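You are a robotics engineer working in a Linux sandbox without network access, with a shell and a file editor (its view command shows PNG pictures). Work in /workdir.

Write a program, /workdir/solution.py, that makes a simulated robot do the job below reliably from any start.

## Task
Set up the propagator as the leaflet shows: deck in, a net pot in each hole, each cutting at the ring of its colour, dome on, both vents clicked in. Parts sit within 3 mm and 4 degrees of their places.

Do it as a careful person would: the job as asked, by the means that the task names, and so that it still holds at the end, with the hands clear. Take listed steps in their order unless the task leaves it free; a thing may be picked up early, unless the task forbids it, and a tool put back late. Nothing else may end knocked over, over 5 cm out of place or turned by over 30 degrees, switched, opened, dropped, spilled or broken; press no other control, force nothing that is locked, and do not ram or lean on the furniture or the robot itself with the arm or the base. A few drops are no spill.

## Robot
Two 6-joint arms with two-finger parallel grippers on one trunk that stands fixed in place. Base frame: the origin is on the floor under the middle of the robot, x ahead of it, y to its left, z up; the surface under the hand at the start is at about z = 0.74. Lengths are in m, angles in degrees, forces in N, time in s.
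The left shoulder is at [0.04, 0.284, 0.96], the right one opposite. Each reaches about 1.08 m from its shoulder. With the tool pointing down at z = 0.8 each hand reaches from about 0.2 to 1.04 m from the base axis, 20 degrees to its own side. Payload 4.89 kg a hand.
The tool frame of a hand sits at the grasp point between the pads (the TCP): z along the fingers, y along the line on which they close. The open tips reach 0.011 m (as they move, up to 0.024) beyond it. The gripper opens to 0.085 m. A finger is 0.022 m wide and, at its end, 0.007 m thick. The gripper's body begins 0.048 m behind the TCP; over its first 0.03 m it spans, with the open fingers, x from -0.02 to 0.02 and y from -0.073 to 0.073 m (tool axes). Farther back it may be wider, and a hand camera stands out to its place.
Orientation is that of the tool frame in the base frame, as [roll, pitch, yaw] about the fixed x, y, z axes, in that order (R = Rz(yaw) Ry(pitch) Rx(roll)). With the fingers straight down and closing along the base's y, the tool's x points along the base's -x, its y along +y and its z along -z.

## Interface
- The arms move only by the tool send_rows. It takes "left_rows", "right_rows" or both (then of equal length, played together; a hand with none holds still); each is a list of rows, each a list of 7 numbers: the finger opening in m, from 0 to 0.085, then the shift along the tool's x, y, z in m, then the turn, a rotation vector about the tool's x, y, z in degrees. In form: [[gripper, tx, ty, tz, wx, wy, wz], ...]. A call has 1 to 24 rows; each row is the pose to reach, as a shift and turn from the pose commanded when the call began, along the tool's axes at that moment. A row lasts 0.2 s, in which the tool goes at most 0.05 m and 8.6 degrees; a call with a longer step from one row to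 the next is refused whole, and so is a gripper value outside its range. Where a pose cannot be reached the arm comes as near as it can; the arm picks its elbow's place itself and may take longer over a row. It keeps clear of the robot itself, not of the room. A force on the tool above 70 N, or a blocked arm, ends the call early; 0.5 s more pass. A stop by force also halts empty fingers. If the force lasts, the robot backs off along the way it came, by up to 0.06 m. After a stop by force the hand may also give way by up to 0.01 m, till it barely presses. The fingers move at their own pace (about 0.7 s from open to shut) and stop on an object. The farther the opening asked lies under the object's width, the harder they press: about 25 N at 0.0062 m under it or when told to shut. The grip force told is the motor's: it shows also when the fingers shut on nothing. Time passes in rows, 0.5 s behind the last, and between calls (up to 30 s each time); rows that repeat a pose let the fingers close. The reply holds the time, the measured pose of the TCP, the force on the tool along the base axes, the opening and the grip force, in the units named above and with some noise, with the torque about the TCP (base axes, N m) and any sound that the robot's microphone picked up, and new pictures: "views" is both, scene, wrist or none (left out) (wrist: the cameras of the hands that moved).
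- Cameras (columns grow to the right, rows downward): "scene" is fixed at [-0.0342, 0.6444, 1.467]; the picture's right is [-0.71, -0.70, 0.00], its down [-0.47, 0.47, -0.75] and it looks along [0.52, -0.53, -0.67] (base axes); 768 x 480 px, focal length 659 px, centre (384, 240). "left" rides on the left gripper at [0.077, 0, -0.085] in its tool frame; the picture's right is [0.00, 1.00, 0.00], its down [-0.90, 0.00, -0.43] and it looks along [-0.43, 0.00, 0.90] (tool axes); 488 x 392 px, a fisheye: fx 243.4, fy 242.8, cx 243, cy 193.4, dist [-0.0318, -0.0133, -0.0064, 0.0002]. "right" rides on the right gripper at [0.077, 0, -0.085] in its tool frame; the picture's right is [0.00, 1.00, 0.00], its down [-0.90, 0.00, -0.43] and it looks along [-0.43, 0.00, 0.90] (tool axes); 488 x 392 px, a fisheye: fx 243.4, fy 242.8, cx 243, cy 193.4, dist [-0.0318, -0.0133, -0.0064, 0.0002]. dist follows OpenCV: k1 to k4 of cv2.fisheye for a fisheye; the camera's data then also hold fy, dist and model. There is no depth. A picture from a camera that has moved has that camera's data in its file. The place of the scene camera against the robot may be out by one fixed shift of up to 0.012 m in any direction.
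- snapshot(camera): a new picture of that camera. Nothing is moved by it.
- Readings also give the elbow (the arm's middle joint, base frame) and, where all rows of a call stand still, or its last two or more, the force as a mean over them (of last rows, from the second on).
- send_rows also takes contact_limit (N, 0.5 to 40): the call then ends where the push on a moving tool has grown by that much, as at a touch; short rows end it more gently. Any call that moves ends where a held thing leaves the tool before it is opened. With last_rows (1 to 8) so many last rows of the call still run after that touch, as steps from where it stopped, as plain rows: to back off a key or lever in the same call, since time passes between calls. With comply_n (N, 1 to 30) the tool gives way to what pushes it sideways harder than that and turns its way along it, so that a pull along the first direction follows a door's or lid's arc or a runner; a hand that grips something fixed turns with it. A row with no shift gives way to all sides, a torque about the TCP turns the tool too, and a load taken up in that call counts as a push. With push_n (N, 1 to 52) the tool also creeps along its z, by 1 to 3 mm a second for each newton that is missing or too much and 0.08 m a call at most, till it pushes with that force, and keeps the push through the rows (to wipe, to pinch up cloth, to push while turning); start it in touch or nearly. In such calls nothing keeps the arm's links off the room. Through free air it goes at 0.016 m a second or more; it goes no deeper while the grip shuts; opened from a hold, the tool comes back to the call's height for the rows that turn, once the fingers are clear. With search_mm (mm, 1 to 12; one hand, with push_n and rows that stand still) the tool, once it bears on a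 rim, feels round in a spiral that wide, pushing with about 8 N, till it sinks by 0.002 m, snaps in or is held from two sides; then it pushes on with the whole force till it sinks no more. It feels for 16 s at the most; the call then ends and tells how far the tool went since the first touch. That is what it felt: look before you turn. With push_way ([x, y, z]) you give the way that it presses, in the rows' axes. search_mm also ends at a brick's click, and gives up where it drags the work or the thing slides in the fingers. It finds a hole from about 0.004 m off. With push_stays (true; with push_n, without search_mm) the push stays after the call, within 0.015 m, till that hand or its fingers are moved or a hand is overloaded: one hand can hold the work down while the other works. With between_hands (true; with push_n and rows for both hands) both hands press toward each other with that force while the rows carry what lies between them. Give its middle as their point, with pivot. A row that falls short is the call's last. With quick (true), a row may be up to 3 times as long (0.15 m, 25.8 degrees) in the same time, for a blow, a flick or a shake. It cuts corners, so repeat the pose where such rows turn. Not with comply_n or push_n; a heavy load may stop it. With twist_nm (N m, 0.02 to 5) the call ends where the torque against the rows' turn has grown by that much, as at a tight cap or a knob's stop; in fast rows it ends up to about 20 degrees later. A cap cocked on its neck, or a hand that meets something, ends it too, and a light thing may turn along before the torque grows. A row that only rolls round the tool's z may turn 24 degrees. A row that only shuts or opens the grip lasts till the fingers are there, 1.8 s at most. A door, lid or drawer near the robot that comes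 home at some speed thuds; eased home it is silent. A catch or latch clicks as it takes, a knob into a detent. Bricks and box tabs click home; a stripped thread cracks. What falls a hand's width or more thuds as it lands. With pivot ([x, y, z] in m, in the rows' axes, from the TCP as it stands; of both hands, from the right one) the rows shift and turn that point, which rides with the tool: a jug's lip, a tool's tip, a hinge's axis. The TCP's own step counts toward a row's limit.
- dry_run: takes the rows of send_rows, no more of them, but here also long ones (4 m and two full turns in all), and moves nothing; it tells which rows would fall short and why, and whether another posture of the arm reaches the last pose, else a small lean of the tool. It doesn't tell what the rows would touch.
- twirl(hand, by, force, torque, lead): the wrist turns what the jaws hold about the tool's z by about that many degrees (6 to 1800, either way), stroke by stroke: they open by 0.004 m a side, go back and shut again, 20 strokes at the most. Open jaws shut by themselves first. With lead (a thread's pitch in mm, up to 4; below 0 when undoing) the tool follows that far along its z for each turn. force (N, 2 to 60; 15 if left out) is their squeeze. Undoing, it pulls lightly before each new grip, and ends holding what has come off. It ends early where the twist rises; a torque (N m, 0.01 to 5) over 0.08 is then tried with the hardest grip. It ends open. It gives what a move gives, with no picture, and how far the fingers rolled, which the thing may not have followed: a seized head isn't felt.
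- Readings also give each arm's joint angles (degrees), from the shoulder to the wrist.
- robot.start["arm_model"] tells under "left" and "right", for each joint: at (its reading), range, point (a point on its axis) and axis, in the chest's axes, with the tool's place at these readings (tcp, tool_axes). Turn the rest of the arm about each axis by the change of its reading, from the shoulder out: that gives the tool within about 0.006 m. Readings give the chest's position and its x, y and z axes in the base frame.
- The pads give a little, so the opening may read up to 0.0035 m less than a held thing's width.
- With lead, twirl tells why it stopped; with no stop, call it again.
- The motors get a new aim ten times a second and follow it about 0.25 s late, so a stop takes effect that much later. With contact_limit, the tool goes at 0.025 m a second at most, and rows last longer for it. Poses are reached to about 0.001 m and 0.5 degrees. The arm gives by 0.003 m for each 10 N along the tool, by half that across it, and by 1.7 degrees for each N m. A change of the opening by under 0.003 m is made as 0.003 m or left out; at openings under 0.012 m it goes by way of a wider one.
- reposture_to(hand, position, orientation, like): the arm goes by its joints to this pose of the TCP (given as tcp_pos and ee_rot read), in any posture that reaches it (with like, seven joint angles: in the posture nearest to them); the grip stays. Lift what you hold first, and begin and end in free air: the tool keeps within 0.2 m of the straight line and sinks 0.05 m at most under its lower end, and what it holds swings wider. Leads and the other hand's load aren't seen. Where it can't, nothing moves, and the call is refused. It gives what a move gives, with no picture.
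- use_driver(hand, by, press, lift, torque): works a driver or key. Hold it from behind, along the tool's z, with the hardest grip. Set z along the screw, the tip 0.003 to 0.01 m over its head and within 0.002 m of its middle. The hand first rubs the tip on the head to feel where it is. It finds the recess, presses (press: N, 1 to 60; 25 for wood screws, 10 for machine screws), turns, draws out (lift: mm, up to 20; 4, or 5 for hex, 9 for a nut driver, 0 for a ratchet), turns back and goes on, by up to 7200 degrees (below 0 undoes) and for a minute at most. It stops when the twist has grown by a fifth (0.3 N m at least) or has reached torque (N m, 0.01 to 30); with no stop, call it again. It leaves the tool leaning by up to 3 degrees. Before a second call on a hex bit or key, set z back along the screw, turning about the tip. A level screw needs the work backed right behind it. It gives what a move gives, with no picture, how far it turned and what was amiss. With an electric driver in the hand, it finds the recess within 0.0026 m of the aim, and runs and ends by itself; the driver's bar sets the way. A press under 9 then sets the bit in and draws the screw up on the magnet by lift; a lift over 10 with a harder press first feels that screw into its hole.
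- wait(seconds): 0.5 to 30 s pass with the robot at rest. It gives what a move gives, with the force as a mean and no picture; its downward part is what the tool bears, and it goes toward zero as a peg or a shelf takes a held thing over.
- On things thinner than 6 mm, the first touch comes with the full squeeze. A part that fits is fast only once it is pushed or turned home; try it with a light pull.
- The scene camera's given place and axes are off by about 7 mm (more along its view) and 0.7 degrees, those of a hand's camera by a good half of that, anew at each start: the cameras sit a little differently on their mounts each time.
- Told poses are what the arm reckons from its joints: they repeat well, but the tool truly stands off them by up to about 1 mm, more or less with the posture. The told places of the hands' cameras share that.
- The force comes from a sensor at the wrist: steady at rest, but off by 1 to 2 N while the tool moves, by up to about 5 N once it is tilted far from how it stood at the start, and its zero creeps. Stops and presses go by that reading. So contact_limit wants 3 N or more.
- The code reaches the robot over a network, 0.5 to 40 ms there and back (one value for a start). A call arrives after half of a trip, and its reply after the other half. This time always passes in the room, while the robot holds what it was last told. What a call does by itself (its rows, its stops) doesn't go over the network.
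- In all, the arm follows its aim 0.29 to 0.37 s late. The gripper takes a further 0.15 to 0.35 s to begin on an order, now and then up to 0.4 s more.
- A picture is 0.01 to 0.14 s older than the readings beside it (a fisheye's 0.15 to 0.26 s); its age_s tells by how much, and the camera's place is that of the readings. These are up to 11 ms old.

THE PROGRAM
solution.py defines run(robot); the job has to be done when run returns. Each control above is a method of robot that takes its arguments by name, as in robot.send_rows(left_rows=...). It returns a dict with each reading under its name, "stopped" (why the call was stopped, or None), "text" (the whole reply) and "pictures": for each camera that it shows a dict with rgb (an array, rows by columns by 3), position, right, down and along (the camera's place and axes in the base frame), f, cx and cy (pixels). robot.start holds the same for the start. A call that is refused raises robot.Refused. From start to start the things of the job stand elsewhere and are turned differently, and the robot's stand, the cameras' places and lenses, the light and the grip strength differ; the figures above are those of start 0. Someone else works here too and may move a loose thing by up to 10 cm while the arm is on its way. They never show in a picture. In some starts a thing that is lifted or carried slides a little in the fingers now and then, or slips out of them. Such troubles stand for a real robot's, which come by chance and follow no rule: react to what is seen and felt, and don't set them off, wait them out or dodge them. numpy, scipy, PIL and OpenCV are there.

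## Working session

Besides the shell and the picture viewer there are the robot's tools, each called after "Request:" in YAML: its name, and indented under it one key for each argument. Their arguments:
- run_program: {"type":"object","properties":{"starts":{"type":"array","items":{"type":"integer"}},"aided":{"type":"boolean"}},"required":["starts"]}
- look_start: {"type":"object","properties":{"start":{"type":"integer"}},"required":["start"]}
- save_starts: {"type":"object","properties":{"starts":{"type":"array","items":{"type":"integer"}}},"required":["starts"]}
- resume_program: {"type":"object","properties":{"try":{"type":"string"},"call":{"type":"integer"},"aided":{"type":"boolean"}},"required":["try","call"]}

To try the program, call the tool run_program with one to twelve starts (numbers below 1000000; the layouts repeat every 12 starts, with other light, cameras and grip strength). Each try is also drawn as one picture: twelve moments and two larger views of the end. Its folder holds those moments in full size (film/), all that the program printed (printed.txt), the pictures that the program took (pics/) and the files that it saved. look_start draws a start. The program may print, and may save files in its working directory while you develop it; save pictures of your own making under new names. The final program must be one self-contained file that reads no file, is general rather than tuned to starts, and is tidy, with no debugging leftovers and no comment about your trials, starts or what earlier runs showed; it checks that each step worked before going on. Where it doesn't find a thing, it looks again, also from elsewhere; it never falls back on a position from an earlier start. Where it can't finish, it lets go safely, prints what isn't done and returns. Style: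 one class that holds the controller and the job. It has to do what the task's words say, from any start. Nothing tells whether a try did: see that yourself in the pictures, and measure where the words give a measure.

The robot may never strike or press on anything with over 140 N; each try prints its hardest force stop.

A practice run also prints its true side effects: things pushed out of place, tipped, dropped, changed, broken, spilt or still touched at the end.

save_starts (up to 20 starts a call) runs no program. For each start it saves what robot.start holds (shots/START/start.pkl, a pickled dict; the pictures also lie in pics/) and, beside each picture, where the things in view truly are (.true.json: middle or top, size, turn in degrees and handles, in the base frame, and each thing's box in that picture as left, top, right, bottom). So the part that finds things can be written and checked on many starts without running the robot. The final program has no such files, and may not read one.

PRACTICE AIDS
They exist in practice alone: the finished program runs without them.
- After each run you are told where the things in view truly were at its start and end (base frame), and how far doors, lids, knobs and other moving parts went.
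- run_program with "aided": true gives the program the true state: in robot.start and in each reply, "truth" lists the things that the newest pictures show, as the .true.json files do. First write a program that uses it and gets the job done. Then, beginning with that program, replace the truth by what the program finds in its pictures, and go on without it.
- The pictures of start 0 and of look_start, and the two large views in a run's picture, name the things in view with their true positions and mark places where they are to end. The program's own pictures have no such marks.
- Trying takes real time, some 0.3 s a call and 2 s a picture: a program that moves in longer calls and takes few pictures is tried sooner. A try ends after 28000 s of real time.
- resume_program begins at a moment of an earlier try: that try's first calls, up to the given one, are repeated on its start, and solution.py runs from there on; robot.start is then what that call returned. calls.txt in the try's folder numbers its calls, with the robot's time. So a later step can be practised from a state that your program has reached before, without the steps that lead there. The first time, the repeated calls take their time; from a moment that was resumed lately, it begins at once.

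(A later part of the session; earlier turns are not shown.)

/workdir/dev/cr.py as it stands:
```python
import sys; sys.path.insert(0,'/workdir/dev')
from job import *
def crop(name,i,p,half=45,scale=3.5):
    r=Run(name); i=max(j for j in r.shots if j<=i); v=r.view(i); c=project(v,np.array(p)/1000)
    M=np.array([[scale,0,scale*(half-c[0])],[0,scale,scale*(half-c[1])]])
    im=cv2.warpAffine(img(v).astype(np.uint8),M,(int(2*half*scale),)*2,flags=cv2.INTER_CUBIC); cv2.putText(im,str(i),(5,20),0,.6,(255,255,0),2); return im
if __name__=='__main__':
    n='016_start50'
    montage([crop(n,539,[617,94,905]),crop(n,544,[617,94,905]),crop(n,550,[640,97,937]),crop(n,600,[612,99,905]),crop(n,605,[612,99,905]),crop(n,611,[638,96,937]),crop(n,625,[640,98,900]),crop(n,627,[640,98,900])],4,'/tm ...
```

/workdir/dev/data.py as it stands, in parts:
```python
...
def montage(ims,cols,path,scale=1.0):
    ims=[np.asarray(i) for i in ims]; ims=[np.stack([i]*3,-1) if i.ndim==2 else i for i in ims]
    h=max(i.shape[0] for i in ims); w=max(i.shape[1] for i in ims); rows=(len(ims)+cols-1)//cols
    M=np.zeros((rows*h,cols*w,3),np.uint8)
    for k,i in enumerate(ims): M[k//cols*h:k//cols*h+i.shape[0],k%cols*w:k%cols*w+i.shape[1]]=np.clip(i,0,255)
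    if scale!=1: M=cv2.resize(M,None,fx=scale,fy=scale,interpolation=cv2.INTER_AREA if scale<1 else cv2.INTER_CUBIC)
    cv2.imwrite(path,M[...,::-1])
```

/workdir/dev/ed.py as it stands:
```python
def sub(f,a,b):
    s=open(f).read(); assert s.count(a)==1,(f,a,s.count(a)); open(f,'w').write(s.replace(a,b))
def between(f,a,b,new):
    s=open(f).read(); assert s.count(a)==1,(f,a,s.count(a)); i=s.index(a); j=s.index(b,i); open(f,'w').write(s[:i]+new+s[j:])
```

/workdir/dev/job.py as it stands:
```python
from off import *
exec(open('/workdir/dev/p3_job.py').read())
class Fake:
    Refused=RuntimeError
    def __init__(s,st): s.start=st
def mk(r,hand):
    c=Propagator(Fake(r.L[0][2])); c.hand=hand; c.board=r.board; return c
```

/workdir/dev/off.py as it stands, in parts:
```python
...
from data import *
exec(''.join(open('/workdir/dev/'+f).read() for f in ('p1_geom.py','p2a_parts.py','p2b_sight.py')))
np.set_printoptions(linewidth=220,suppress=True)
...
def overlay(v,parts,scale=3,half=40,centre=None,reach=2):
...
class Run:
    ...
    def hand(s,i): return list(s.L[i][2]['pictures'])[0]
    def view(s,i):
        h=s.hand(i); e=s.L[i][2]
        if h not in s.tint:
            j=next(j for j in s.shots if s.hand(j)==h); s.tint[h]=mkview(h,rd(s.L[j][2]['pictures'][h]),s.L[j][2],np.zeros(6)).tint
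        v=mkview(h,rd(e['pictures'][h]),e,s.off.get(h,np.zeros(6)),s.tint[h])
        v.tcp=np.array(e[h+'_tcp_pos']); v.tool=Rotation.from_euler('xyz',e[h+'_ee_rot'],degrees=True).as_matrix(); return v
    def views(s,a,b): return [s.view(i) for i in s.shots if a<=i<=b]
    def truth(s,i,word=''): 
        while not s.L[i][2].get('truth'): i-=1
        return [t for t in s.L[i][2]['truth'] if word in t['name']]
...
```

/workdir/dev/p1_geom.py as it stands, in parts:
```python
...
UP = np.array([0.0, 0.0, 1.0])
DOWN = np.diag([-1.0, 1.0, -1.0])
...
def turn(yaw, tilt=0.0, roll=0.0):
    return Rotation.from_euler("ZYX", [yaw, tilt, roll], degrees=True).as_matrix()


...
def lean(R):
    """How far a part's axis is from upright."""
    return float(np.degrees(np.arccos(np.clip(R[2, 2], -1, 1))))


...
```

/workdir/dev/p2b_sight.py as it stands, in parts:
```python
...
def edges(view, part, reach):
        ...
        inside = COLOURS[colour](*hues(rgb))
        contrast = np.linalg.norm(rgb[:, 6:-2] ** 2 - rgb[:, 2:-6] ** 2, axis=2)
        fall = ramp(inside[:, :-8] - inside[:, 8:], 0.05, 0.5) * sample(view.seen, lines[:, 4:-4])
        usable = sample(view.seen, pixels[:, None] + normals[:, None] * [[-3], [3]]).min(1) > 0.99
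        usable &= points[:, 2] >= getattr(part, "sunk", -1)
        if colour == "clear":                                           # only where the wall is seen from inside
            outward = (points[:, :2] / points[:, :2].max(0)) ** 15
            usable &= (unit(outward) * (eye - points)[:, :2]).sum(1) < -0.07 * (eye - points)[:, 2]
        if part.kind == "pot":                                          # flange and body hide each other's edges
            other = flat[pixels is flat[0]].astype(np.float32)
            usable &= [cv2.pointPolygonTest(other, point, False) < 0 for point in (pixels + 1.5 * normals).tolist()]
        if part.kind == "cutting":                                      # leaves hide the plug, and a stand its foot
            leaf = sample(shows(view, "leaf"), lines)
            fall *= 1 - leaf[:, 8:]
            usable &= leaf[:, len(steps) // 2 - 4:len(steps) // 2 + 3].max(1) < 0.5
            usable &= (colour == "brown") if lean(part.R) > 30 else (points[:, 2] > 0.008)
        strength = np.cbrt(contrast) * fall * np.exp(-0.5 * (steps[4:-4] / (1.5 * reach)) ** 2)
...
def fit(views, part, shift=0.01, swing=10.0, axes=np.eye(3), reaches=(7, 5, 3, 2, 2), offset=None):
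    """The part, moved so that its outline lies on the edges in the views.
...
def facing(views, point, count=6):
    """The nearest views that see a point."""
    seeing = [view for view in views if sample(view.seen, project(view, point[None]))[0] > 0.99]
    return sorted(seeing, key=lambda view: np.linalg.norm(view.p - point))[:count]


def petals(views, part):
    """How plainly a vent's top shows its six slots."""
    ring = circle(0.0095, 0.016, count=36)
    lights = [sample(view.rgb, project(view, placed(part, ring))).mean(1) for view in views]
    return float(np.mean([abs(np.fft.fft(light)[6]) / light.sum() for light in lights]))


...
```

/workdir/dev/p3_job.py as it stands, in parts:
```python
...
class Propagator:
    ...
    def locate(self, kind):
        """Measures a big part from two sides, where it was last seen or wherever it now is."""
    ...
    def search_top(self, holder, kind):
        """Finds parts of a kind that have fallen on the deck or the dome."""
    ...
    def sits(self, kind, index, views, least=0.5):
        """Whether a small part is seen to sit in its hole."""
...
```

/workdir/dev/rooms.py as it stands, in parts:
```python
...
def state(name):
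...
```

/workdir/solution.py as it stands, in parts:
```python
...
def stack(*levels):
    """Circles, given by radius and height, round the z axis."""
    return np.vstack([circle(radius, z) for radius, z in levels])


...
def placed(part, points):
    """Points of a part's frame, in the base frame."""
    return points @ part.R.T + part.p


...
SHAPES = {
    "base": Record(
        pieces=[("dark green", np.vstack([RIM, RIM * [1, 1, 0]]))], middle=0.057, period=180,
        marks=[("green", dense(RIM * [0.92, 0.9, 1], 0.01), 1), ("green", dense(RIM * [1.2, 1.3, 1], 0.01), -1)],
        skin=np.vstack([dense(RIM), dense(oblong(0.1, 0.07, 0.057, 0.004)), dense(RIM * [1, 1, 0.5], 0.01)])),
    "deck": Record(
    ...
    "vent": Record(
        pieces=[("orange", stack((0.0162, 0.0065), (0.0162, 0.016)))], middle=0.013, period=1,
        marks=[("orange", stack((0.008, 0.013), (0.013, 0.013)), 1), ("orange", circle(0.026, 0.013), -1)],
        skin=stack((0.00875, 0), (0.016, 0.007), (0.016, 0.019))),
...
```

Request:
run_program:
  starts: [61,54,55,56,57,58]
  aided: true

```text
start 61: the program ran to its end; ended at 1111 s after 641 calls; force stops 0; side effects: none; picture: runs/017_start61/film.png
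truly, at the start (base frame, m): green propagator base middle [0.54, 0.09, 0.777], turned -90.0 degrees; grey cell deck middle [0.545, -0.175, 0.762], turned -90.0 degrees; black net pot middle [0.48, 0.495, 0.768], turned 106.0 degrees; lime cutting middle [0.33, -0.096, 0.801], turned -97.0 degrees; black net pot middle [0.359, 0.435, 0.768], turned 28.0 degrees; lime cutting middle [0.379, -0.389, 0.756], turned 170.0 degrees; black net pot middle [0.323, 0.326, 0.768], turned -81.0 degrees; marbled cutting middle [0.385, 0.025, 0.801], turned 0.0 degrees; black net pot middle [0.385, 0.286, 0.768], turned -90.0 degrees; marbled cutting middle [0.332, -0.168, 0.801], turned 42.0 degrees; black net pot middle [0.395, 0.224, 0.768], turned 2.0 degrees; purple cutting middle [0.385, -0.039, 0.801], turned 0.0 degrees; black net pot middle [0.326, 0.172, 0.768], turned 179.0 degrees; purple cutting middle [0.385, -0.231, 0.801], turned 0.0 degrees; clear propagator dome middle [0.565, 0.318, 0.809], turned -147.0 degrees; orange air vent middle [0.428, 0.138, 0.758], turned 125.0 degrees
truly, at the end (base frame, m): green propagator base middle [0.54, 0.09, 0.777], turned -90.0 degrees; grey cell deck middle [0.541, 0.089, 0.804], turned -90.0 degrees; black net pot middle [0.507, 0.03, 0.779], turned -153.0 degrees; lime cutting middle [0.574, 0.15, 0.816], turned 0.0 degrees; black net pot middle [0.574, 0.03, 0.779], turned 49.0 degrees; lime cutting middle [0.508, 0.151, 0.816], turned 119.0 degrees; black net pot middle [0.507, 0.09, 0.779], turned -22.0 degrees; marbled cutting middle [0.574, 0.09, 0.816], turned -65.0 degrees; black net pot middle [0.574, 0.09, 0.779], turned -41.0 degrees; marbled cutting middle [0.507, 0.09, 0.816], turned 20.0 degrees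; black net pot middle [0.574, 0.15, 0.779], turned 105.0 degrees; purple cutting middle [0.575, 0.031, 0.816], turned 18.0 degrees; black net pot middle [0.508, 0.15, 0.779], turned -167.0 degrees; purple cutting middle [0.507, 0.03, 0.816], turned 18.0 degrees; clear propagator dome middle [0.541, 0.089, 0.856], turned 90.0 degrees; orange air vent middle [0.541, 0.031, 0.897], turned 95.0 degrees
the pot for lime ring 2: the held thing left the tool (practice)
the pot for marbled ring 1: the held thing left the tool (practice)
the cutting for lime ring 2: the held thing left the tool (practice)
the cutting for purple ring 2: the held thing left the tool (practice)
vent 1: the held thing left the tool (practice)
The propagator is set up.

start 54: the program ran to its end; ended at 1592 s after 877 calls; force stops 0; side effects: none; picture: runs/017_start54/film.png
truly, at the start (base frame, m): green propagator base middle [0.558, 0.01, 0.777], turned -84.0 degrees; grey cell deck middle [0.545, -0.275, 0.762], turned -90.0 degrees; black net pot middle [0.356, 0.397, 0.768], turned -81.0 degrees; lime cutting middle [0.385, -0.203, 0.801], turned 0.0 degrees; black net pot middle [0.385, 0.312, 0.768], turned -90.0 degrees; lime cutting middle [0.393, -0.487, 0.756], turned -164.0 degrees; black net pot middle [0.328, 0.249, 0.768], turned 102.0 degrees; marbled cutting middle [0.326, -0.071, 0.801], turned 135.0 degrees; black net pot middle [0.385, 0.186, 0.768], turned -90.0 degrees; marbled cutting middle [0.337, -0.306, 0.801], turned -148.0 degrees; black net pot middle [0.426, 0.118, 0.768], turned 123.0 degrees; purple cutting middle [0.43, -0.145, 0.801], turned -4.0 degrees; black net pot middle [0.281, 0.1, 0.756], turned -109.0 degrees;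 purple cutting middle [0.417, -0.339, 0.801], turned -122.0 degrees; clear propagator dome middle [0.57, 0.256, 0.809], turned 13.0 degrees; orange air vent middle [0.417, 0.015, 0.758], turned -68.0 degrees
truly, at the end (base frame, m): green propagator base middle [0.56, 0.01, 0.777], turned -85.0 degrees; grey cell deck middle [0.56, 0.009, 0.804], turned -85.0 degrees; black net pot middle [0.599, -0.047, 0.779], turned -54.0 degrees; lime cutting middle [0.587, 0.072, 0.816], turned 136.0 degrees; black net pot middle [0.527, 0.006, 0.779], turned -34.0 degrees; lime cutting middle [0.522, 0.066, 0.816], turned 159.0 degrees; black net pot middle [0.592, 0.012, 0.779], turned 161.0 degrees; marbled cutting middle [0.592, 0.011, 0.816], turned -156.0 degrees; black net pot middle [0.522, 0.066, 0.779], turned -101.0 degrees; marbled cutting middle [0.528, 0.006, 0.816], turned -151.0 degrees; black net pot middle [0.587, 0.071, 0.779], turned -131.0 degrees; purple cutting middle [0.598, -0.047, 0.816], turned -36.0 degrees; black net pot middle [0.532, -0.053, 0.779], turned 157.0 degrees; purple cutting middle [0.532, -0.053, 0.816], turned -138.0 degrees; clear propagator dome middle [0.56, 0.009, 0.856], turned -85.0 degrees; orange air vent middle [0.554, 0.067, 0.897], turned 52.0 degrees
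the pot for lime ring 2: the pot is not where it was
the pot for lime ring 2: the held thing left the tool (practice)
the cutting for lime ring 1: the held thing left the tool (practice)
the cutting for lime ring 1: the hand is stopped above the cutting
the cutting for lime ring 2: the held thing left the tool (practice)
the dome: the held thing left the tool (practice)
vent 2: the held thing left the tool (practice)
The propagator is set up.

start 55: the program ran to its end; ended at 1980 s after 1180 calls; force stops 0; side effects: none; picture: runs/017_start55/film.png
truly, at the start (base frame, m): green propagator base middle [0.671, -0.034, 0.777], turned 89.0 degrees; grey cell deck middle [0.648, -0.292, 0.762], turned -114.0 degrees; black net pot middle [0.423, 0.419, 0.768], turned 149.0 degrees; lime cutting middle [0.43, -0.188, 0.801], turned 141.0 degrees; black net pot middle [0.465, 0.326, 0.768], turned -89.0 degrees; lime cutting middle [0.503, -0.483, 0.757], turned 175.0 degrees; black net pot middle [0.417, 0.231, 0.768], turned -70.0 degrees; marbled cutting middle [0.468, -0.061, 0.801], turned 1.0 degrees; black net pot middle [0.483, 0.158, 0.768], turned 36.0 degrees; marbled cutting middle [0.47, -0.253, 0.801], turned 1.0 degrees; black net pot middle [0.413, 0.135, 0.768], turned -177.0 degrees; purple cutting middle [0.469, -0.125, 0.801], turned 1.0 degrees; black net pot middle [0.467, 0.074, 0.768], turned -89.0 degrees; purple cutting middle [0.429, -0.311, 0.801], turned -124.0 degrees; clear propagator dome middle [0.659, 0.3, 0.809], turned -180.0 degrees; orange air vent middle [0.493, 0.007, 0.758], turned -89.0 degrees
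truly, at the end (base frame, m): green propagator base middle [0.671, -0.034, 0.777], turned 89.0 degrees; grey cell deck middle [0.67, -0.035, 0.804], turned -91.0 degrees; black net pot middle [0.702, -0.096, 0.779], turned 171.0 degrees; lime cutting middle [0.704, 0.024, 0.816], turned -132.0 degrees; black net pot middle [0.637, -0.035, 0.779], turned -33.0 degrees; lime cutting middle [0.639, 0.026, 0.816], turned 17.0 degrees; black net pot middle [0.704, -0.036, 0.779], turned -6.0 degrees; marbled cutting middle [0.704, -0.036, 0.816], turned -63.0 degrees; black net pot middle [0.64, 0.026, 0.779], turned 23.0 degrees; marbled cutting middle [0.637, -0.035, 0.816], turned -41.0 degrees; black net pot middle [0.637, -0.094, 0.779], turned -33.0 degrees; purple cutting middle [0.702, -0.097, 0.816], turned -60.0 degrees; black net pot middle [0.704, 0.024, 0.779], turned 7.0 degrees; purple cutting middle [0.637, -0.094, 0.816], turned -144.0 degrees; clear propagator dome middle [0.67, -0.033, 0.856], turned -91.0 degrees; orange air vent middle [0.573, -0.034, 0.765], turned -25.0 degrees
the pot for marbled ring 1: the held thing left the tool (practice)
the pot for marbled ring 1: the held thing left the tool (practice)
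the cutting for lime ring 2: the held thing left the tool (practice)
the cutting for lime ring 2: the held thing left the tool (practice)
the dome: stopped in row 4 (left hand): the held thing left the tool; the commanded pose is now the measured one
the dome: the held thing left the tool (practice)
vent 1: the held thing left the tool (practice)
vent 1: the vent does not click
vent 1: the fingers did not close on the vent
vent 1: the fingers did not close on the vent
vent 2: stopped in row 3 (right hand): the held thing left the tool; the commanded pose is now the measured one
vent 2: stopped in row 4 (left hand): the held thing left the tool; the commanded pose is now the measured one
vent 2: the vent is not where it was
vent 2: the vent is not where it was
vent 2: the vent is not where it was
vent 2: the vent is not where it was
vent 2: the vent is not where it was
vent 2: the vent is not where it was
vent 2: the vent is not where it was
vent 2: the vent is not where it was
Not done: vent 2, the last look

start 56: the program ran to its end; ended at 2029 s after 1245 calls; force stops 0; side effects: pr vent1 on the floor; picture: runs/017_start56/film.png
truly, at the start (base frame, m): green propagator base middle [0.691, -0.082, 0.777], turned -90.0 degrees; grey cell deck middle [0.697, -0.347, 0.762], turned -90.0 degrees; black net pot middle [0.482, 0.305, 0.768], turned 90.0 degrees; lime cutting middle [0.581, -0.289, 0.801], turned -14.0 degrees; black net pot middle [0.505, 0.222, 0.768], turned 95.0 degrees; lime cutting middle [0.479, -0.489, 0.801], turned -22.0 degrees; black net pot middle [0.497, 0.164, 0.768], turned 2.0 degrees; marbled cutting middle [0.536, -0.148, 0.801], turned 0.0 degrees; black net pot middle [0.471, 0.072, 0.768],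 turned -127.0 degrees; marbled cutting middle [0.536, -0.34, 0.801], turned 0.0 degrees; black net pot middle [0.535, 0.05, 0.768], turned -90.0 degrees; purple cutting middle [0.536, -0.212, 0.801], turned 0.0 degrees; black net pot middle [0.535, -0.013, 0.768], turned -90.0 degrees; purple cutting middle [0.537, -0.404, 0.801], turned 0.0 degrees; clear propagator dome middle [0.72, 0.204, 0.809], turned -36.0 degrees; orange air vent middle [0.538, -0.085, 0.758], turned 48.0 degrees
truly, at the end (base frame, m): green propagator base middle [0.691, -0.082, 0.777], turned -90.0 degrees; grey cell deck middle [0.691, -0.082, 0.804], turned -90.0 degrees; black net pot middle [0.658, -0.142, 0.779], turned -172.0 degrees; lime cutting middle [0.722, -0.022, 0.816], turned 24.0 degrees; black net pot middle [0.724, -0.141, 0.779], turned 107.0 degrees; lime cutting middle [0.658, -0.021, 0.816], turned 7.0 degrees; black net pot middle [0.658, -0.082, 0.779], turned 72.0 degrees; marbled cutting middle [0.723, -0.082, 0.816], turned -66.0 degrees; black net pot middle [0.723, -0.082, 0.779], turned -72.0 degrees; marbled cutting middle [0.658, -0.082, 0.816], turned -64.0 degrees; black net pot middle [0.658, -0.022, 0.779], turned -77.0 degrees; purple cutting middle [0.724, -0.142, 0.816], turned -66.0 degrees; black net pot middle [0.723, -0.022, 0.779], turned 5.0 degrees; purple cutting middle [0.658, -0.141, 0.816], turned 31.0 degrees; clear propagator dome middle [0.69, -0.081, 0.856], turned 90.0 degrees; orange air vent middle [0.69, -0.023, 0.897], turned 166.0 degrees
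the deck: the held thing left the tool (practice)
the pot for marbled ring 2: the held thing left the tool (practice)
the pot for purple ring 1: the held thing left the tool (practice)
the cutting for purple ring 1: the held thing left the tool (practice)
the cutting for purple ring 2: the held thing left the tool (practice)
vent 2: the held thing left the tool (practice)
vent 2: no loose vent is to be seen
vent 2: no loose vent is to be seen
vent 2: no loose vent is to be seen
vent 2: no loose vent is to be seen
vent 2: no loose vent is to be seen
vent 2: no loose vent is to be seen
vent 2: no loose vent is to be seen
vent 2: no loose vent is to be seen
vent 2: no loose vent is to be seen
Not done: vent 2, the last look

start 57: the program ran to its end; ended at 1497 s after 866 calls; force stops 0; side effects: none; picture: runs/017_start57/film.png
truly, at the start (base frame, m): green propagator base middle [0.561, 0.007, 0.777], turned -86.0 degrees; grey cell deck middle [0.54, -0.227, 0.762], turned -90.0 degrees; black net pot middle [0.429, 0.507, 0.758], turned -5.0 degrees; lime cutting middle [0.331, -0.162, 0.801], turned -108.0 degrees; black net pot middle [0.377, 0.359, 0.768], turned -90.0 degrees; lime cutting middle [0.335, -0.365, 0.801], turned -27.0 degrees; black net pot middle [0.33, 0.294, 0.768], turned -176.0 degrees; marbled cutting middle [0.337, -0.022, 0.801], turned 90.0 degrees; black net pot middle [0.377, 0.233, 0.768], turned -90.0 degrees; marbled cutting middle [0.414, -0.203, 0.801], turned -160.0 degrees; black net pot middle [0.378, 0.17, 0.768], turned -90.0 degrees; purple cutting middle [0.323, -0.1, 0.801], turned -174.0 degrees; black net pot middle [0.378, 0.107, 0.768], turned -90.0 degrees; purple cutting middle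 [0.349, -0.265, 0.801], turned -85.0 degrees; clear propagator dome middle [0.525, 0.276, 0.809], turned 167.0 degrees; orange air vent middle [0.426, 0.04, 0.758], turned -22.0 degrees
truly, at the end (base frame, m): green propagator base middle [0.561, 0.007, 0.777], turned -86.0 degrees; grey cell deck middle [0.56, 0.006, 0.804], turned -86.0 degrees; black net pot middle [0.531, -0.056, 0.779], turned 29.0 degrees; lime cutting middle [0.587, 0.069, 0.816], turned 154.0 degrees; black net pot middle [0.528, 0.004, 0.779], turned -39.0 degrees; lime cutting middle [0.524, 0.064, 0.816], turned -3.0 degrees; black net pot middle [0.597, -0.051, 0.779], turned -93.0 degrees; marbled cutting middle [0.592, 0.007, 0.816], turned -151.0 degrees; black net pot middle [0.593, 0.008, 0.779], turned -73.0 degrees; marbled cutting middle [0.528, 0.004, 0.816], turned 142.0 degrees; black net pot middle [0.522, 0.064, 0.779], turned -76.0 degrees; purple cutting middle [0.398, -0.063, 0.765], turned 79.0 degrees; black net pot middle [0.588, 0.068, 0.779], turned 4.0 degrees; purple cutting middle [0.597, -0.05, 0.816], turned -41.0 degrees; clear propagator dome middle [0.525, 0.276, 0.809], turned 167.0 degrees; orange air vent middle [0.382, 0.181, 0.758], turned -82.0 degrees
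the deck: stopped in row 4 (right hand): the held thing left the tool; the commanded pose is now the measured one
the pot for lime ring 2: the held thing left the tool (practice)
the pot for marbled ring 2: the held thing left the tool (practice)
the cutting for lime ring 2: the held thing left the tool (practice)
the cutting for purple ring 1: the held thing left the tool (practice)
the cutting for purple ring 2: the hand is stopped above the cutting
the cutting for purple ring 2: the hand is stopped above the cutting
the cutting for purple ring 2: the hand is stopped above the cutting
the cutting for purple ring 2: the hand is stopped above the cutting
the cutting for purple ring 2: the hand is stopped above the cutting
the cutting for purple ring 2: the hand is stopped above the cutting
the cutting for purple ring 2: the hand is stopped above the cutting
the cutting for purple ring 2: the hand is stopped above the cutting
the cutting for purple ring 2: the hand is stopped above the cutting
the cutting for purple ring 2: the hand is stopped above the cutting
Not done: the cutting for purple ring 2, the dome, vent 1, vent 2, the last look

start 58: the program ran to its end; ended at 1771 s after 1009 calls; force stops 0; side effects: none; picture: runs/017_start58/film.png
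truly, at the start (base frame, m): green propagator base middle [0.7, 0.002, 0.777], turned -91.0 degrees; grey cell deck middle [0.663, -0.272, 0.762], turned -100.0 degrees; black net pot middle [0.502, 0.415, 0.768], turned -78.0 degrees; lime cutting middle [0.479, -0.192, 0.801], turned -103.0 degrees; black net pot middle [0.447, 0.329, 0.758], turned 87.0 degrees; lime cutting middle [0.48, -0.401, 0.801], turned 110.0 degrees; black net pot middle [0.579, 0.229, 0.768], turned 0.0 degrees; marbled cutting middle [0.48, -0.106, 0.801], turned -170.0 degrees; black net pot middle [0.489, 0.186, 0.768], turned -96.0 degrees; marbled cutting middle [0.54, -0.252, 0.801], turned -1.0 degrees; black net pot middle [0.556, 0.162, 0.768], turned -163.0 degrees; purple cutting middle [0.543, -0.124, 0.801], turned -1.0 degrees; black net pot middle [0.433, 0.102, 0.756], turned 89.0 degrees; purple cutting middle [0.539, -0.316, 0.801], turned -1.0 degrees; clear propagator dome middle [0.738, 0.239, 0.809], turned 57.0 degrees; orange air vent middle [0.556, 0.064, 0.758], turned -71.0 degrees
truly, at the end (base frame, m): green propagator base middle [0.701, 0.001, 0.777], turned -91.0 degrees; grey cell deck middle [0.702, 0.0, 0.804], turned -91.0 degrees; black net pot middle [0.669, 0.001, 0.779], turned -17.0 degrees; lime cutting middle [0.736, 0.06, 0.816], turned 24.0 degrees; black net pot middle [0.668, -0.058, 0.779], turned -141.0 degrees; lime cutting middle [0.669, 0.061, 0.816], turned 122.0 degrees; black net pot middle [0.67, 0.061, 0.779], turned 26.0 degrees; marbled cutting middle [0.735, -0.001, 0.816], turned 140.0 degrees; black net pot middle [0.735, -0.001, 0.779], turned -38.0 degrees; marbled cutting middle [0.668, 0.001, 0.816], turned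 -4.0 degrees; black net pot middle [0.737, 0.06, 0.779], turned -66.0 degrees; purple cutting middle [0.734, -0.061, 0.816], turned -62.0 degrees; black net pot middle [0.734, -0.061, 0.779], turned 81.0 degrees; purple cutting middle [0.667, -0.059, 0.816], turned 41.0 degrees; clear propagator dome middle [0.7, 0.002, 0.856], turned 89.0 degrees; orange air vent middle [0.699, -0.056, 0.897], turned -71.0 degrees
the deck: the held thing left the tool (practice)
the pot for purple ring 1: the held thing left the tool (practice)
the pot for purple ring 1: the held thing left the tool (practice)
the cutting for lime ring 1: the held thing left the tool (practice)
the cutting for lime ring 1: the hand is stopped above the cutting
the cutting for lime ring 1: the held thing left the tool (practice)
vent 2: the held thing left the tool (practice)
vent 2: the fingers did not close on the vent
vent 2: the vent does not click
vent 2: the fingers did not close on the vent
vent 2: the hand is stopped above the vent
vent 2: stopped in row 6 (right hand): the held thing left the tool; the commanded pose is now the measured one
vent 2: the fingers did not close on the vent
vent 2: the fingers did not close on the vent
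vent 2: stopped in row 4 (left hand): the held thing left the tool; the commanded pose is now the measured one
vent 2: the fingers did not close on the vent
Not done: vent 2, the last look
```

```bash
cd /workdir; cat > dev/tr.sh <<'E'
#!/bin/bash
grep -v '  fit\|^        <\|sits(\|follow\|way_in\|survey\|review\|!! fill\|!! make_ready\|> .* recover\|> .* fill\|> .* make_ready\|locate(\|search_top(.*None $' /workdir/runs/$1/dbg.txt | sed 's/^ *//; s/the force on the tool changed by as much as/force/; s/; the commanded.*//' | cut -c1-175
E
chmod +x dev/tr.sh; dev/tr.sh 017_start55 | grep -A46 'DROPPED vent'; echo; dev/tr.sh 017_start58 | grep -A36 'DROPPED vent'
```

```text
[652] DROPPED vent at [0.493 0.006 0.964]
[679 1154s] > left pick <vent [551.2, 13.8, 749.1] y0.3 l0.0 s0.93 err[2.2, -1.2, 0.6] t180> R[0.0, -0.0, 0.0]
[684] lower() = True [547.6, 13.4, 782.4] f[-0.1, 0.3, -0.2] t[-0.05, -0.02, 0.01]
[686] pick() = None held <vent [0.3, -0.1, 33.9] y179.6 l179.6 s1.00> w31.6 -> <vent [547.1, 13.4, 778.8] y0.4 l0.0 s1.00 err[-1.9, -0.6, -0.7] t179>
[689] check_hold() = view held <vent [0.3, -0.1, 33.9] y179.6 l179.6 s0.96> w31.6 -> <vent [669.6, -93.4, 931.5] y-59.9 l0.4 s0.96 err[-1.4, 1.7, 0.0] t179>
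[692] STOPPED  9 (left hand): force w [ 0.6695 -0.0933  0.9277] [-0.4  0.   1. ]
[692] lower() = False [669.5, -93.3, 927.7] f[-0.4, 0.0, 1.0] t[-0.02, -0.04, 0.0]
[695] !! click: the vent does not click
[700] STOPPED  9 (left hand): force w [0.5477 0.0144 0.7827] [ 0.   0.3 -0.1]
[700] lower() = True [547.7, 14.4, 782.7] f[0.0, 0.3, -0.1] t[-0.03, -0.02, 0.01]
[702] release() = <vent [547.7, 14.6, 748.8] y0.6 l0.3 s0.96 err[-2.4, -0.4, 0.3] t180> 
[702] put_back() = <vent [547.7, 14.6, 748.8] y0.6 l0.3 s0.96 err[-2.4, -0.4, 0.3] t180> 
[730 1270s] > right pick <vent [548.4, 12.9, 749.1] y-0.1 l0.0 s0.98 err[-1.6, -2.1, 0.6] t180> R[0.0, -0.0, 0.0]
[735] lower() = True [547.5, 12.6, 783.0] f[-1.2, -0.7, -0.1] t[0.1, -0.18, 0.02]
[736] !! pick: the fingers did not close on the vent
[766 1325s] > left pick <vent [552.0, 7.5, 749.1] y0.1 l0.0 s0.91 err[2.0, -0.5, 0.6] t180> R[40.0, -0.0, 0.0]
[771] lower() = True [548.4, 5.5, 782.8] f[-0.1, -0.1, -0.7] t[0.03, -0.04, 0.01]
[772] !! pick: the fingers did not close on the vent
[802 1381s] > right pick <vent [435.3, 4.5, 749.1] y0.0 l0.0 s0.78> R[-60.0, -0.0, 0.0]
[807] lower() = True [436.2, 4.2, 783.3] f[-0.7, -0.2, 0.1] t[0.02, -0.1, 0.01]
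[809] pick() = None held <vent [-0.2, 0.0, 34.2] y120.1 l179.6 s0.98> w31.6 -> <vent [435.9, 4.0, 778.6] y-0.1 l0.1 s0.98>
[812] check_hold() = view held <vent [-0.2, 0.0, 34.2] y120.1 l179.6 s0.90> w31.6 -> <vent [670.3, -92.7, 930.3] y-0.1 l0.4 s0.90>
[815] lower() = True [669.0, -92.4, 923.2] f[-0.6, -0.2, -0.5] t[0.1, -0.23, -0.01]
[816] STOPPED  12 (right hand): force [ 0.6695 -0.0924  0.921 ] [-0.6 -0.8  0.1]
[816] heard snap [ 0.6695 -0.0924  0.921 ] [-0.6 -0.8  0.1]
[816] click() = None [669.5, -92.4, 921.0]
[818] release() = <vent [669.6, -92.5, 886.8] y-0.1 l0.4 s0.90> 
[818 1412s] > right pick <vent [551.5, 3.4, 767.4] y180.0 l178.7 s0.94 err[-1.4, -1.4, -0.1] t180> R[-64.8, -45.0, 0.0]
[825] lower() = True [543.6, 23.8, 775.6] f[-1.6, 0.1, 0.0] t[-0.02, -0.15, 0.14]
[827] STOPPED  3 (right hand): the held thing left the tool
[827] !! pick: stopped in row 3 (right hand): the held thing left the tool
[856 1471s] > left pick <vent [556.6, -1.1, 749.1] y0.1 l0.0 s0.94 err[1.6, -1.1, 0.6] t180> R[-30.0, -20.0, 0.0]
[861] lower() = True [545.6, 3.8, 781.0] f[2.4, 0.0, -0.8] t[0.01, 0.26, -0.06]
[863] STOPPED  4 (left hand): the held thing left the tool
[863] !! pick: stopped in row 4 (left hand): the held thing left the tool
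[900] inspect() = None [<vent [570.1, -37.1, 749.1] y-0.0 l0.0 s0.70 err[-2.9, -3.1, -6.4] t90>]
[900 1539s] > right pick <vent [570.1, -37.1, 749.1] y-0.0 l0.0 s0.70 err[-2.9, -3.1, -6.4] t90> R[-10.0, -20.0, 0.0]
[903] !! pick: the vent is not where it was
[938] inspect() = None [<vent [571.4, -35.8, 749.1] y-0.0 l0.0 s0.76 err[-1.6, -1.8, -6.4] t90>]
[938 1598s] > left pick <vent [571.4, -35.8, 749.1] y-0.0 l0.0 s0.76 err[-1.6, -1.8, -6.4] t90> R[-10.0, -20.0, 0.0]
[941] !! pick: the vent is not where it was
[976] inspect() = None [<vent [570.1, -37.0, 749.1] y-0.1 l0.0 s0.72 err[-2.9, -3.0, -6.4] t90>]
[976 1657s] > right pick <vent [570.1, -37.0, 749.1] y-0.1 l0.0 s0.72 err[-2.9, -3.0, -6.4] t90> R[-10.0, -20.0, 0.0]
[979] !! pick: the vent is not where it was
[1015] inspect() = None [<vent [571.0, -36.0, 749.1] y-0.1 l0.0 s0.78 err[-2.0, -2.0, -6.4] t90>]
[1015 1716s] > left pick <vent [571.0, -36.0, 749.1] y-0.1 l0.0 s0.78 err[-2.0, -2.0, -6.4] t90> R[-10.0, -20.0, 0.0]
[1018] !! pick: the vent is not where it was

[671] DROPPED vent at [0.558 0.018 0.964]
[704] inspect() = None [<vent [456.6, -41.6, 740.1] y0.1 l0.0 s0.85>]
[704 1245s] > right pick <vent [456.6, -41.6, 740.1] y0.1 l0.0 s0.85> R[-60.0, -0.0, 0.0]
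[709] lower() = True [455.5, -39.8, 773.3] f[-0.5, 0.6, 0.8] t[-0.06, -0.09, 0.01]
[710] STOPPED  1 (right hand): the held thing left the tool
[710] !! pick: the fingers did not close on the vent
[738 1300s] > left pick <vent [456.3, -42.8, 740.1] y0.0 l0.0 s0.93> R[-30.0, -0.0, 0.0]
[743] lower() = True [455.1, -41.7, 772.6] f[0.5, -0.2, 0.9] t[0.05, 0.07, 0.04]
[745] pick() = None held <vent [0.3, -0.1, 33.1] y150.3 l179.4 s0.92> w32.0 -> <vent [453.9, -41.1, 769.9] y-0.1 l0.0 s0.92>
[748] check_hold() = view held <vent [-0.8, -1.1, 36.2] y150.3 l179.4 s1.00> w32.0 -> <vent [706.4, 58.2, 928.4] y89.4 l0.6 s1.00>
[751] STOPPED  9 (left hand): force w [0.703  0.0596 0.927 ] [0.1 0.5 1.2]
[751] lower() = True [703.0, 59.6, 927.0] f[0.1, 0.5, 1.2] t[-0.02, 0.03, 0.02]
[752] STOPPED  11 (left hand): force  [0.7031 0.0594 0.9267] [0.  0.4 1.6]
[754] !! click: the vent does not click
[759] lower() = True [453.9, -40.8, 775.4] f[0.4, -0.4, 0.7] t[0.08, 0.06, 0.03]
[761] release() = <vent [454.0, -41.7, 739.2] y-0.3 l0.1 s1.00> 
[761] put_back() = <vent [454.0, -41.7, 739.2] y-0.3 l0.1 s1.00> 
[788 1406s] > right pick <vent [453.4, -40.5, 763.9] y-180.0 l175.9 s0.93> R[-54.9, 45.0, 0.0]
[794] STOPPED  9 (right hand): force  [ 0.4656 -0.059   0.772 ] [-0.6  0.9  0.1]
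[794] lower() = True [465.6, -59.0, 772.0] f[-0.6, 0.9, 0.1] t[0.01, 0.03, -0.03]
[795] !! pick: the fingers did not close on the vent
[823 1464s] > left pick <vent [453.5, -40.8, 762.6] y179.9 l176.6 s0.89> R[64.3, 45.0, 0.0]
[829] STOPPED  8 (left hand): force w [ 0.4629 -0.0213  0.7727] [-2.7  0.7  1.2]
[829] lower() = False [462.9, -21.3, 772.7] f[-2.7, 0.7, 1.2] t[-0.08, -0.23, 0.26]
[829] !! pick: the hand is stopped above the vent
[857 1518s] > right pick <vent [452.5, -41.0, 740.1] y0.2 l0.0 s0.89> R[-30.0, -0.0, 0.0]
[862] lower() = True [450.3, -39.3, 773.2] f[-1.9, 0.4, 1.3] t[-0.04, -0.27, 0.0]
[864] pick() = None held <vent [-0.1, -0.0, 33.9] y150.0 l179.8 s0.85> w31.4 -> <vent [450.3, -39.3, 769.4] y0.2 l0.0 s0.85>
[866] STOPPED  6 (right hand): the held thing left the tool
[866] heard thud [0.5715 0.0081 0.9647] [-1.   1.2  0.5]
[893 1577s] > left pick <vent [579.5, -1.4, 749.1] y0.2 l0.0 s0.99> R[0.0, -0.0, 0.0]
[898] lower() = True [577.8, -2.3, 782.6] f[0.2, 0.2, 0.7] t[0.01, 0.04, 0.01]
[899] !! pick: the fingers did not close on the vent
[928 1633s] > right pick <vent [577.8, -4.2, 749.1] y-0.0 l0.0 s0.97> R[40.0, -0.0, 0.0]
[933] lower() = True [576.3, -5.8, 782.9] f[-0.7, -0.3, 1.1] t[0.06, -0.1, 0.01]
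[934] !! pick: the fingers did not close on the vent
[963 1689s] > left pick <vent [579.3, -3.2, 749.1] y0.1 l0.0 s0.98> R[-40.0, -0.0, 0.0]
```

```bash
cd /workdir/dev; export OMP_NUM_THREADS=1 OPENBLAS_NUM_THREADS=1; cat > t.py <<'E'
from cr import *
n='017_start55'; m='017_start58'
r=Run(n); near=lambda r,a,b,p: sorted([i for i in r.shots if a<=i<=b],key=lambda i: np.linalg.norm(np.array(r.L[i][2]['pictures'][r.hand(i)]['position'])-np.array(p)/1000))
a=near(r,654,679,[549,15,760]); b=near(r,890,900,[573,-34,765]); q=Run(m); c=near(q,696,704,[456,-41,750])
print(a,b,c)
montage([crop(n,a[0],[549,15,760],25,5),crop(n,a[1],[549,15,760],25,5),crop(n,682,[549,15,760],50,2.5),crop(n,823,[553,5,760],50,2.5),crop(m,c[0],[456,-41,750],25,5),
 crop(n,b[0],[573,-34,765],25,5),crop(n,b[1],[573,-34,765],25,5),crop(n,b[2],[573,-34,765],25,5),crop(n,903,[573,-34,765],50,2.5),crop(m,707,[456,-41,750],50,2.5)],5,'/tmp/m.png')
E
python t.py; ./tr.sh 017_start57 | grep -B3 -A9 -m1 'stopped above the cutting'; ./tr.sh 017_start57 | grep 'pick <purple' | tail -9 | cut -c1-150
```

```text
[656, 669, 671, 673, 658, 660, 675, 677, 664, 662, 679, 666] [895, 898, 900, 891, 893] [702, 704, 700, 696, 698]
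[549 972s] > right pick <purple [446.8, -72.4, 758.4] y77.4 l84.1 s0.94 err[-2.2, -1.3, -1.2] t85> R[-9.0, -30.0, 0.0]
[556] STOPPED  7 (right hand): force  [ 0.3993 -0.0642  0.7851] [ 1.  -1.2  3.1]
[556] lower() = False [399.3, -64.2, 785.1] f[1.0, -1.2, 3.1] t[0.14, 0.2, 0.05]
[556] !! pick: the hand is stopped above the cutting
[584 1025s] > left pick <purple [446.8, -72.8, 757.5] y76.1 l82.8 s0.92 err[-2.0, -0.9, -1.0] t85> R[-9.9, -7.5, -0.0]
[590] STOPPED  9 (left hand): force w [ 0.4058 -0.0649  0.7834] [-0.8 -0.1  1.4]
[590] lower() = False [405.8, -64.9, 783.4] f[-0.8, -0.1, 1.4] t[0.06, -0.11, -0.01]
[590] !! pick: the hand is stopped above the cutting
[618 1080s] > right pick <purple [447.7, -71.1, 758.9] y80.5 l82.6 s0.93 err[-1.3, -0.7, 0.6] t85> R[171.8, 30.0, -0.0]
[624] STOPPED  8 (right hand): force  [ 0.3981 -0.0637  0.7853] [ 0.9 -1.6  2.3]
[624] lower() = False [398.1, -63.7, 785.3] f[0.9, -1.6, 2.3] t[0.2, 0.21, 0.09]
[624] !! pick: the hand is stopped above the cutting
[652 1140s] > left pick <purple [446.7, -72.3, 758.6] y78.3 l85.2 s0.92 err[-2.5, -1.3, -2.1] t85> R[-8.9, -30.0, 0.0]
[584 1025s] > left pick <purple [446.8, -72.8, 757.5] y76.1 l82.8 s0.92 err[-2.0, -0.9, -1.0] t85> R[-9.9, -7.5, -0.0]
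[618 1080s] > right pick <purple [447.7, -71.1, 758.9] y80.5 l82.6 s0.93 err[-1.3, -0.7, 0.6] t85> R[171.8, 30.0, -0.0]
[652 1140s] > left pick <purple [446.7, -72.3, 758.6] y78.3 l85.2 s0.92 err[-2.5, -1.3, -2.1] t85> R[-8.9, -30.0, 0.0]
[686 1195s] > right pick <purple [447.6, -71.1, 758.9] y80.0 l82.3 s0.92 err[-1.4, -0.6, 0.9] t85> R[171.6, 7.5, 0.0]
[720 1255s] > left pick <purple [446.7, -72.4, 758.1] y76.6 l83.0 s0.90 err[-2.2, -0.6, -0.6] t85> R[-9.7, -22.5, 0.0]
[754 1310s] > right pick <purple [447.7, -71.2, 757.5] y79.1 l81.1 s0.82 err[-1.1, -0.5, 0.6] t85> R[-8.6, -22.5, -0.0]
[788 1365s] > left pick <purple [446.7, -72.4, 758.4] y77.3 l82.4 s0.91 err[-2.1, -0.6, 0.3] t85> R[-9.9, -22.5, -0.0]
[822 1420s] > right pick <purple [447.9, -71.1, 758.5] y79.7 l82.6 s0.87 err[-1.1, -0.5, 0.2] t85> R[-8.6, -22.5, -0.0]
[856 1475s] > left pick <purple [446.9, -72.5, 757.9] y77.2 l83.9 s0.94 err[-2.1, -1.1, -1.5] t85> R[-9.3, -22.5, -0.0]
```

View /tmp/m.png

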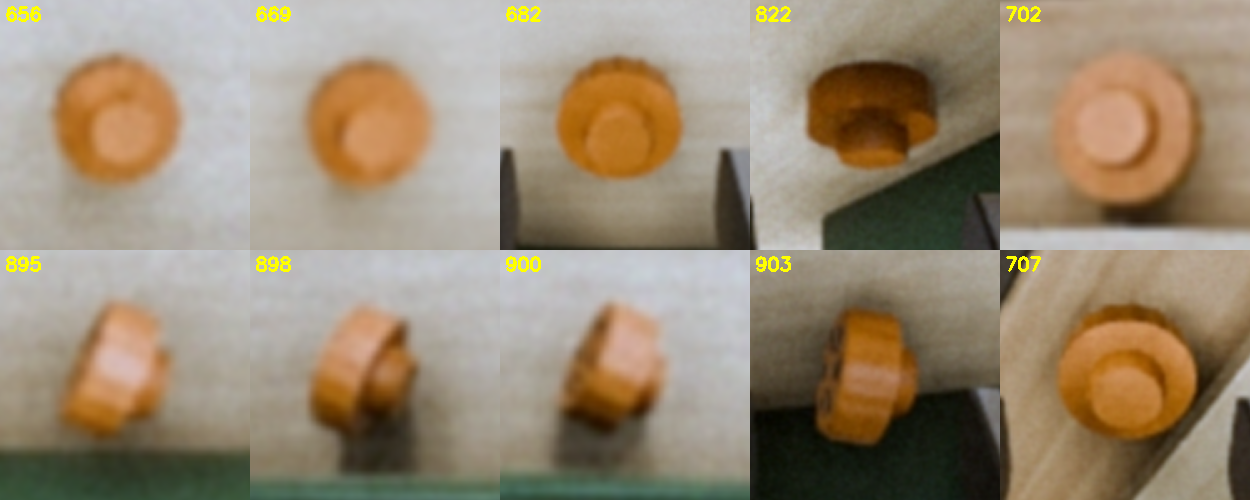

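```bash
cd /workdir/dev; export OMP_NUM_THREADS=1 OPENBLAS_NUM_THREADS=1; sed -i 's/if part.kind == "pot":                                          # flange and body hide/if part.kind in ("pot", "vent"):                                # their two pieces hide/' p2b_sight.py; cat > t.py <<'E'
from cr import *
r=Run('017_start55')
sets={'down':(r.views(654,679),[549,15,758.5],DOWN),'edge':(r.views(890,900),[573,-34,765],None),'up':(r.views(654,679),[435.3,4.5,758.5],np.eye(3))}
print(r.truth(900,'vent'))
ims=[]
for name,(disc,peg) in dict(old=(((.0162,.0065),(.0162,.016)),((.0088,0),(.0088,.0065))),a=(((.016,.007),(.016,.019)),((.0088,0),(.0088,.007))),b=(((.016,.007),(.0162,.012),(.0158,.017),(.014,.019)),((.0088,0),(.0088,.007))),c=(((.0162,.0068),(.0162,.016),(.0145,.0185)),((.0088,0),(.0088,.007)))).items():
    SHAPES['vent'].pieces=[('orange',stack(*disc)),('orange',stack(*peg))]
    for k,(V,c,R) in sets.items():
        c=np.array(c)/1000; V=facing(V,c); best=[]
        for Q in [R] if R is not None else [turn(y,90) for y in range(0,360,30)]:
            p=fit(V,Record(kind='vent',p=c-Q@(.0095*UP),R=Q),.005,2 if R is not None else 12); best.append(p)
        best.sort(key=lambda p:-p.share); p=best[0]
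        print(name,k,'share %.2f'%p.share,(placed(p,.0095*UP)*1000).round(1),'lean %.0f'%lean(p.R),[(round(b.share,2),round(np.degrees(np.arctan2(b.R[1,2],b.R[0,2])))) for b in best[:5]] if R is None else '')
        if name=='c': ims+=[overlay(v,[p],5,22) for v in V[:2]]
ims=ims[:6]+[crop('017_start57',i,[415,-68,760],70,220/140) for i in (553,587,621)]+[crop('017_start57',i,[415,-68,760],50,220/100) for i in (538,541,543)]
montage(ims,6,'/tmp/m.png')
E
python t.py
```

```text
[{'name': 'orange air vent', 'centre': [0.573, -0.034, 0.765], 'size': [0.032, 0.032, 0.019], 'yaw': -25.0, 'tilt': 90, 'foot_top_z': [0.744, 0.786]}]
old down share 0.84 [548.8  13.3 757.9] lean 179 
old edge share 0.71 [571.8 -37.1 765. ] lean 87 [(np.float64(0.71), -116), (np.float64(0.6), -118), (np.float64(0.56), -71), (np.float64(0.52), 72), (np.float64(0.5), -29)]
old up share 0.65 [436.2   4.5 757.6] lean 1 
a down share 0.81 [548.8  13.3 759.6] lean 180 
a edge share 0.81 [572.6 -35.1 764.4] lean 90 [(np.float64(0.81), -114), (np.float64(0.79), -116), (np.float64(0.66), -123), (np.float64(0.65), 47), (np.float64(0.57), -18)]
a up share 0.62 [436.3   4.4 754.6] lean 1 
b down share 0.82 [548.7  13.3 758.5] lean 179 
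b edge share 0.81 [572.6 -35.5 764.2] lean 90 [(np.float64(0.81), -114), (np.float64(0.75), -116), (np.float64(0.68), -121), (np.float64(0.57), 89), (np.float64(0.55), 47)]
b up share 0.61 [436.4   4.5 755.7] lean 1 
c down share 0.84 [548.8  13.3 758. ] lean 179 
c edge share 0.81 [572.3 -35.8 764.3] lean 90 [(np.float64(0.81), -115), (np.float64(0.79), -115), (np.float64(0.67), -123), (np.float64(0.6), 82), (np.float64(0.56), 50)]
c up share 0.64 [436.4   4.6 756.7] lean 1 
```

View /tmp/m.png

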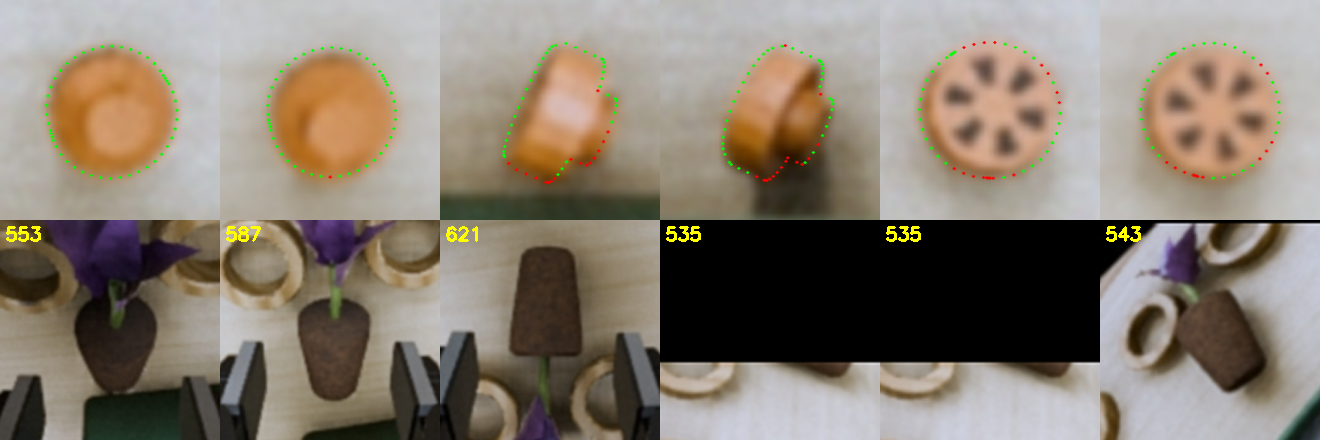

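```bash
cd /workdir/dev; export OMP_NUM_THREADS=1 OPENBLAS_NUM_THREADS=1; cat > e.py <<'E'
from ed import *
sub('p2a_parts.py','''        pieces=[("orange", stack((0.0162, 0.0065), (0.0162, 0.016)))], middle=0.013, period=1,
''','''        pieces=[("orange", stack((0.0162, 0.0067), (0.0162, 0.0158), (0.0138, 0.0185))),
                ("orange", stack((0.0088, 0), (0.0088, 0.007)))],
        middle=0.013, period=1,
''')
E
python e.py; cat > t.py <<'E'
from rooms import *
import glob,os
up=[];sh=[]
for name in sorted(os.path.basename(d) for d in glob.glob('/workdir/runs/01[567]_*')):
    r=Run(name); T=open(r.dir+'/dbg.txt').read(); c=state(name)
    n=[int(m[1]) for m in re.finditer(r'\[(\d+)\] survey\(',T)][:3]; out=[]
    for k in n[:2]:
        V=[r.view(i) for i in [i for i in r.shots if i<=k][-6:]]
        for v in c.loose:
            if v.kind=='vent' and len(F:=facing(V,placed(v,.013*UP)))>1:
                p=fit(F,v,swing=2.); out.append('%.0f/%.0f(%.2f)'%(1000*petals(F[:2],p),1000*max(petals([f],p) for f in F[:3]),p.share))
    print(name[-2:],*out,end=' | ')
print()
for name,a,b,c in (('017_start55',654,666,[549,15,758.5]),('017_start55',667,679,[549,15,758.5]),('017_start55',704,716,[550,15,758.5]),('017_start55',740,752,[550,8,758.5]),('017_start58',696,704,[456,-41,749.5]),('017_start58',868,880,[578,-2,758.5]),('017_start58',881,893,[578,-2,758.5])):
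    c=np.array(c)/1000; F=facing(Run(name).views(a,b),c); p=fit(F,Record(kind='vent',p=c-.0095*UP,R=np.eye(3)),swing=2.); print('down %.0f/%.0f'%(1000*petals(F[:2],p),1000*max(petals([f],p) for f in F[:3])),end=' ')
E
timeout 550 python t.py
```

```text
28 77/107(0.82) 80/148(0.66) 117/157(0.85) 85/167(0.81) | 31 83/148(0.67) 88/170(0.79) 90/128(0.72) 127/179(0.79) | 32 150/233(0.71) 93/119(0.58) 111/189(0.82) 78/90(0.78) | 33 126/239(0.77) 69/128(0.60) 133/231(0.85) 86/144(0.63) | 34 119/206(0.83) 118/181(0.67) 118/134(0.74) 95/168(0.66) | 35 123/202(0.65) 123/129(0.60) 110/177(0.78) 87/145(0.55) | 37 127/248(0.69) 142/194(0.63) 111/134(0.80) 149/224(0.82) | 39 115/212(0.80) 108/166(0.68) 116/179(0.72) 52/93(0.58) | 42 120/187(0.81) 110/194(0.52) 36/66(0.72) 95/160(0.60) | 48 52/79(0.66) 90/137(0.40) 54/76(0.67) 85/125(0.42) | 49 102/193(0.64) 163/242(0.74) 111/141(0.77) 120/178(0.78) | 50 65/116(0.65) 63/121(0.66) 82/122(0.71) 98/157(0.72) | 51 113/207(0.82) 112/165(0.73) 96/190(0.80) 122/180(0.70) | 52 142/208(0.80) 129/217(0.69) 148/198(0.82) 116/196(0.71) | 53 135/170(0.70) 155/192(0.72) 141/184(0.66) 157/203(0.72) | 54 93/182(0.82) 88/123(0.65) 131/216(0.80) 113/161(0.78) | 55 101/165(0.68) 98/168(0.69) 127/155(0.72) 78/89(0.68) | 56 88/158(0.71) 50/81(0.51) 97/154(0.71) 39/63(0.50) | 57 121/224(0.81) 88/162(0.69) 120/222(0.81) 89/171(0.66) | 58 97/191(0.80) 105/207(0.64) 100/179(0.78) 132/201(0.67) | 61 82/151(0.60) 69/76(0.65) 122/178(0.78) 112/196(0.82) | 
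down 5/5 down 3/4 down 4/5 down 2/3 down 6/9 down 5/7 down 3/5 
```

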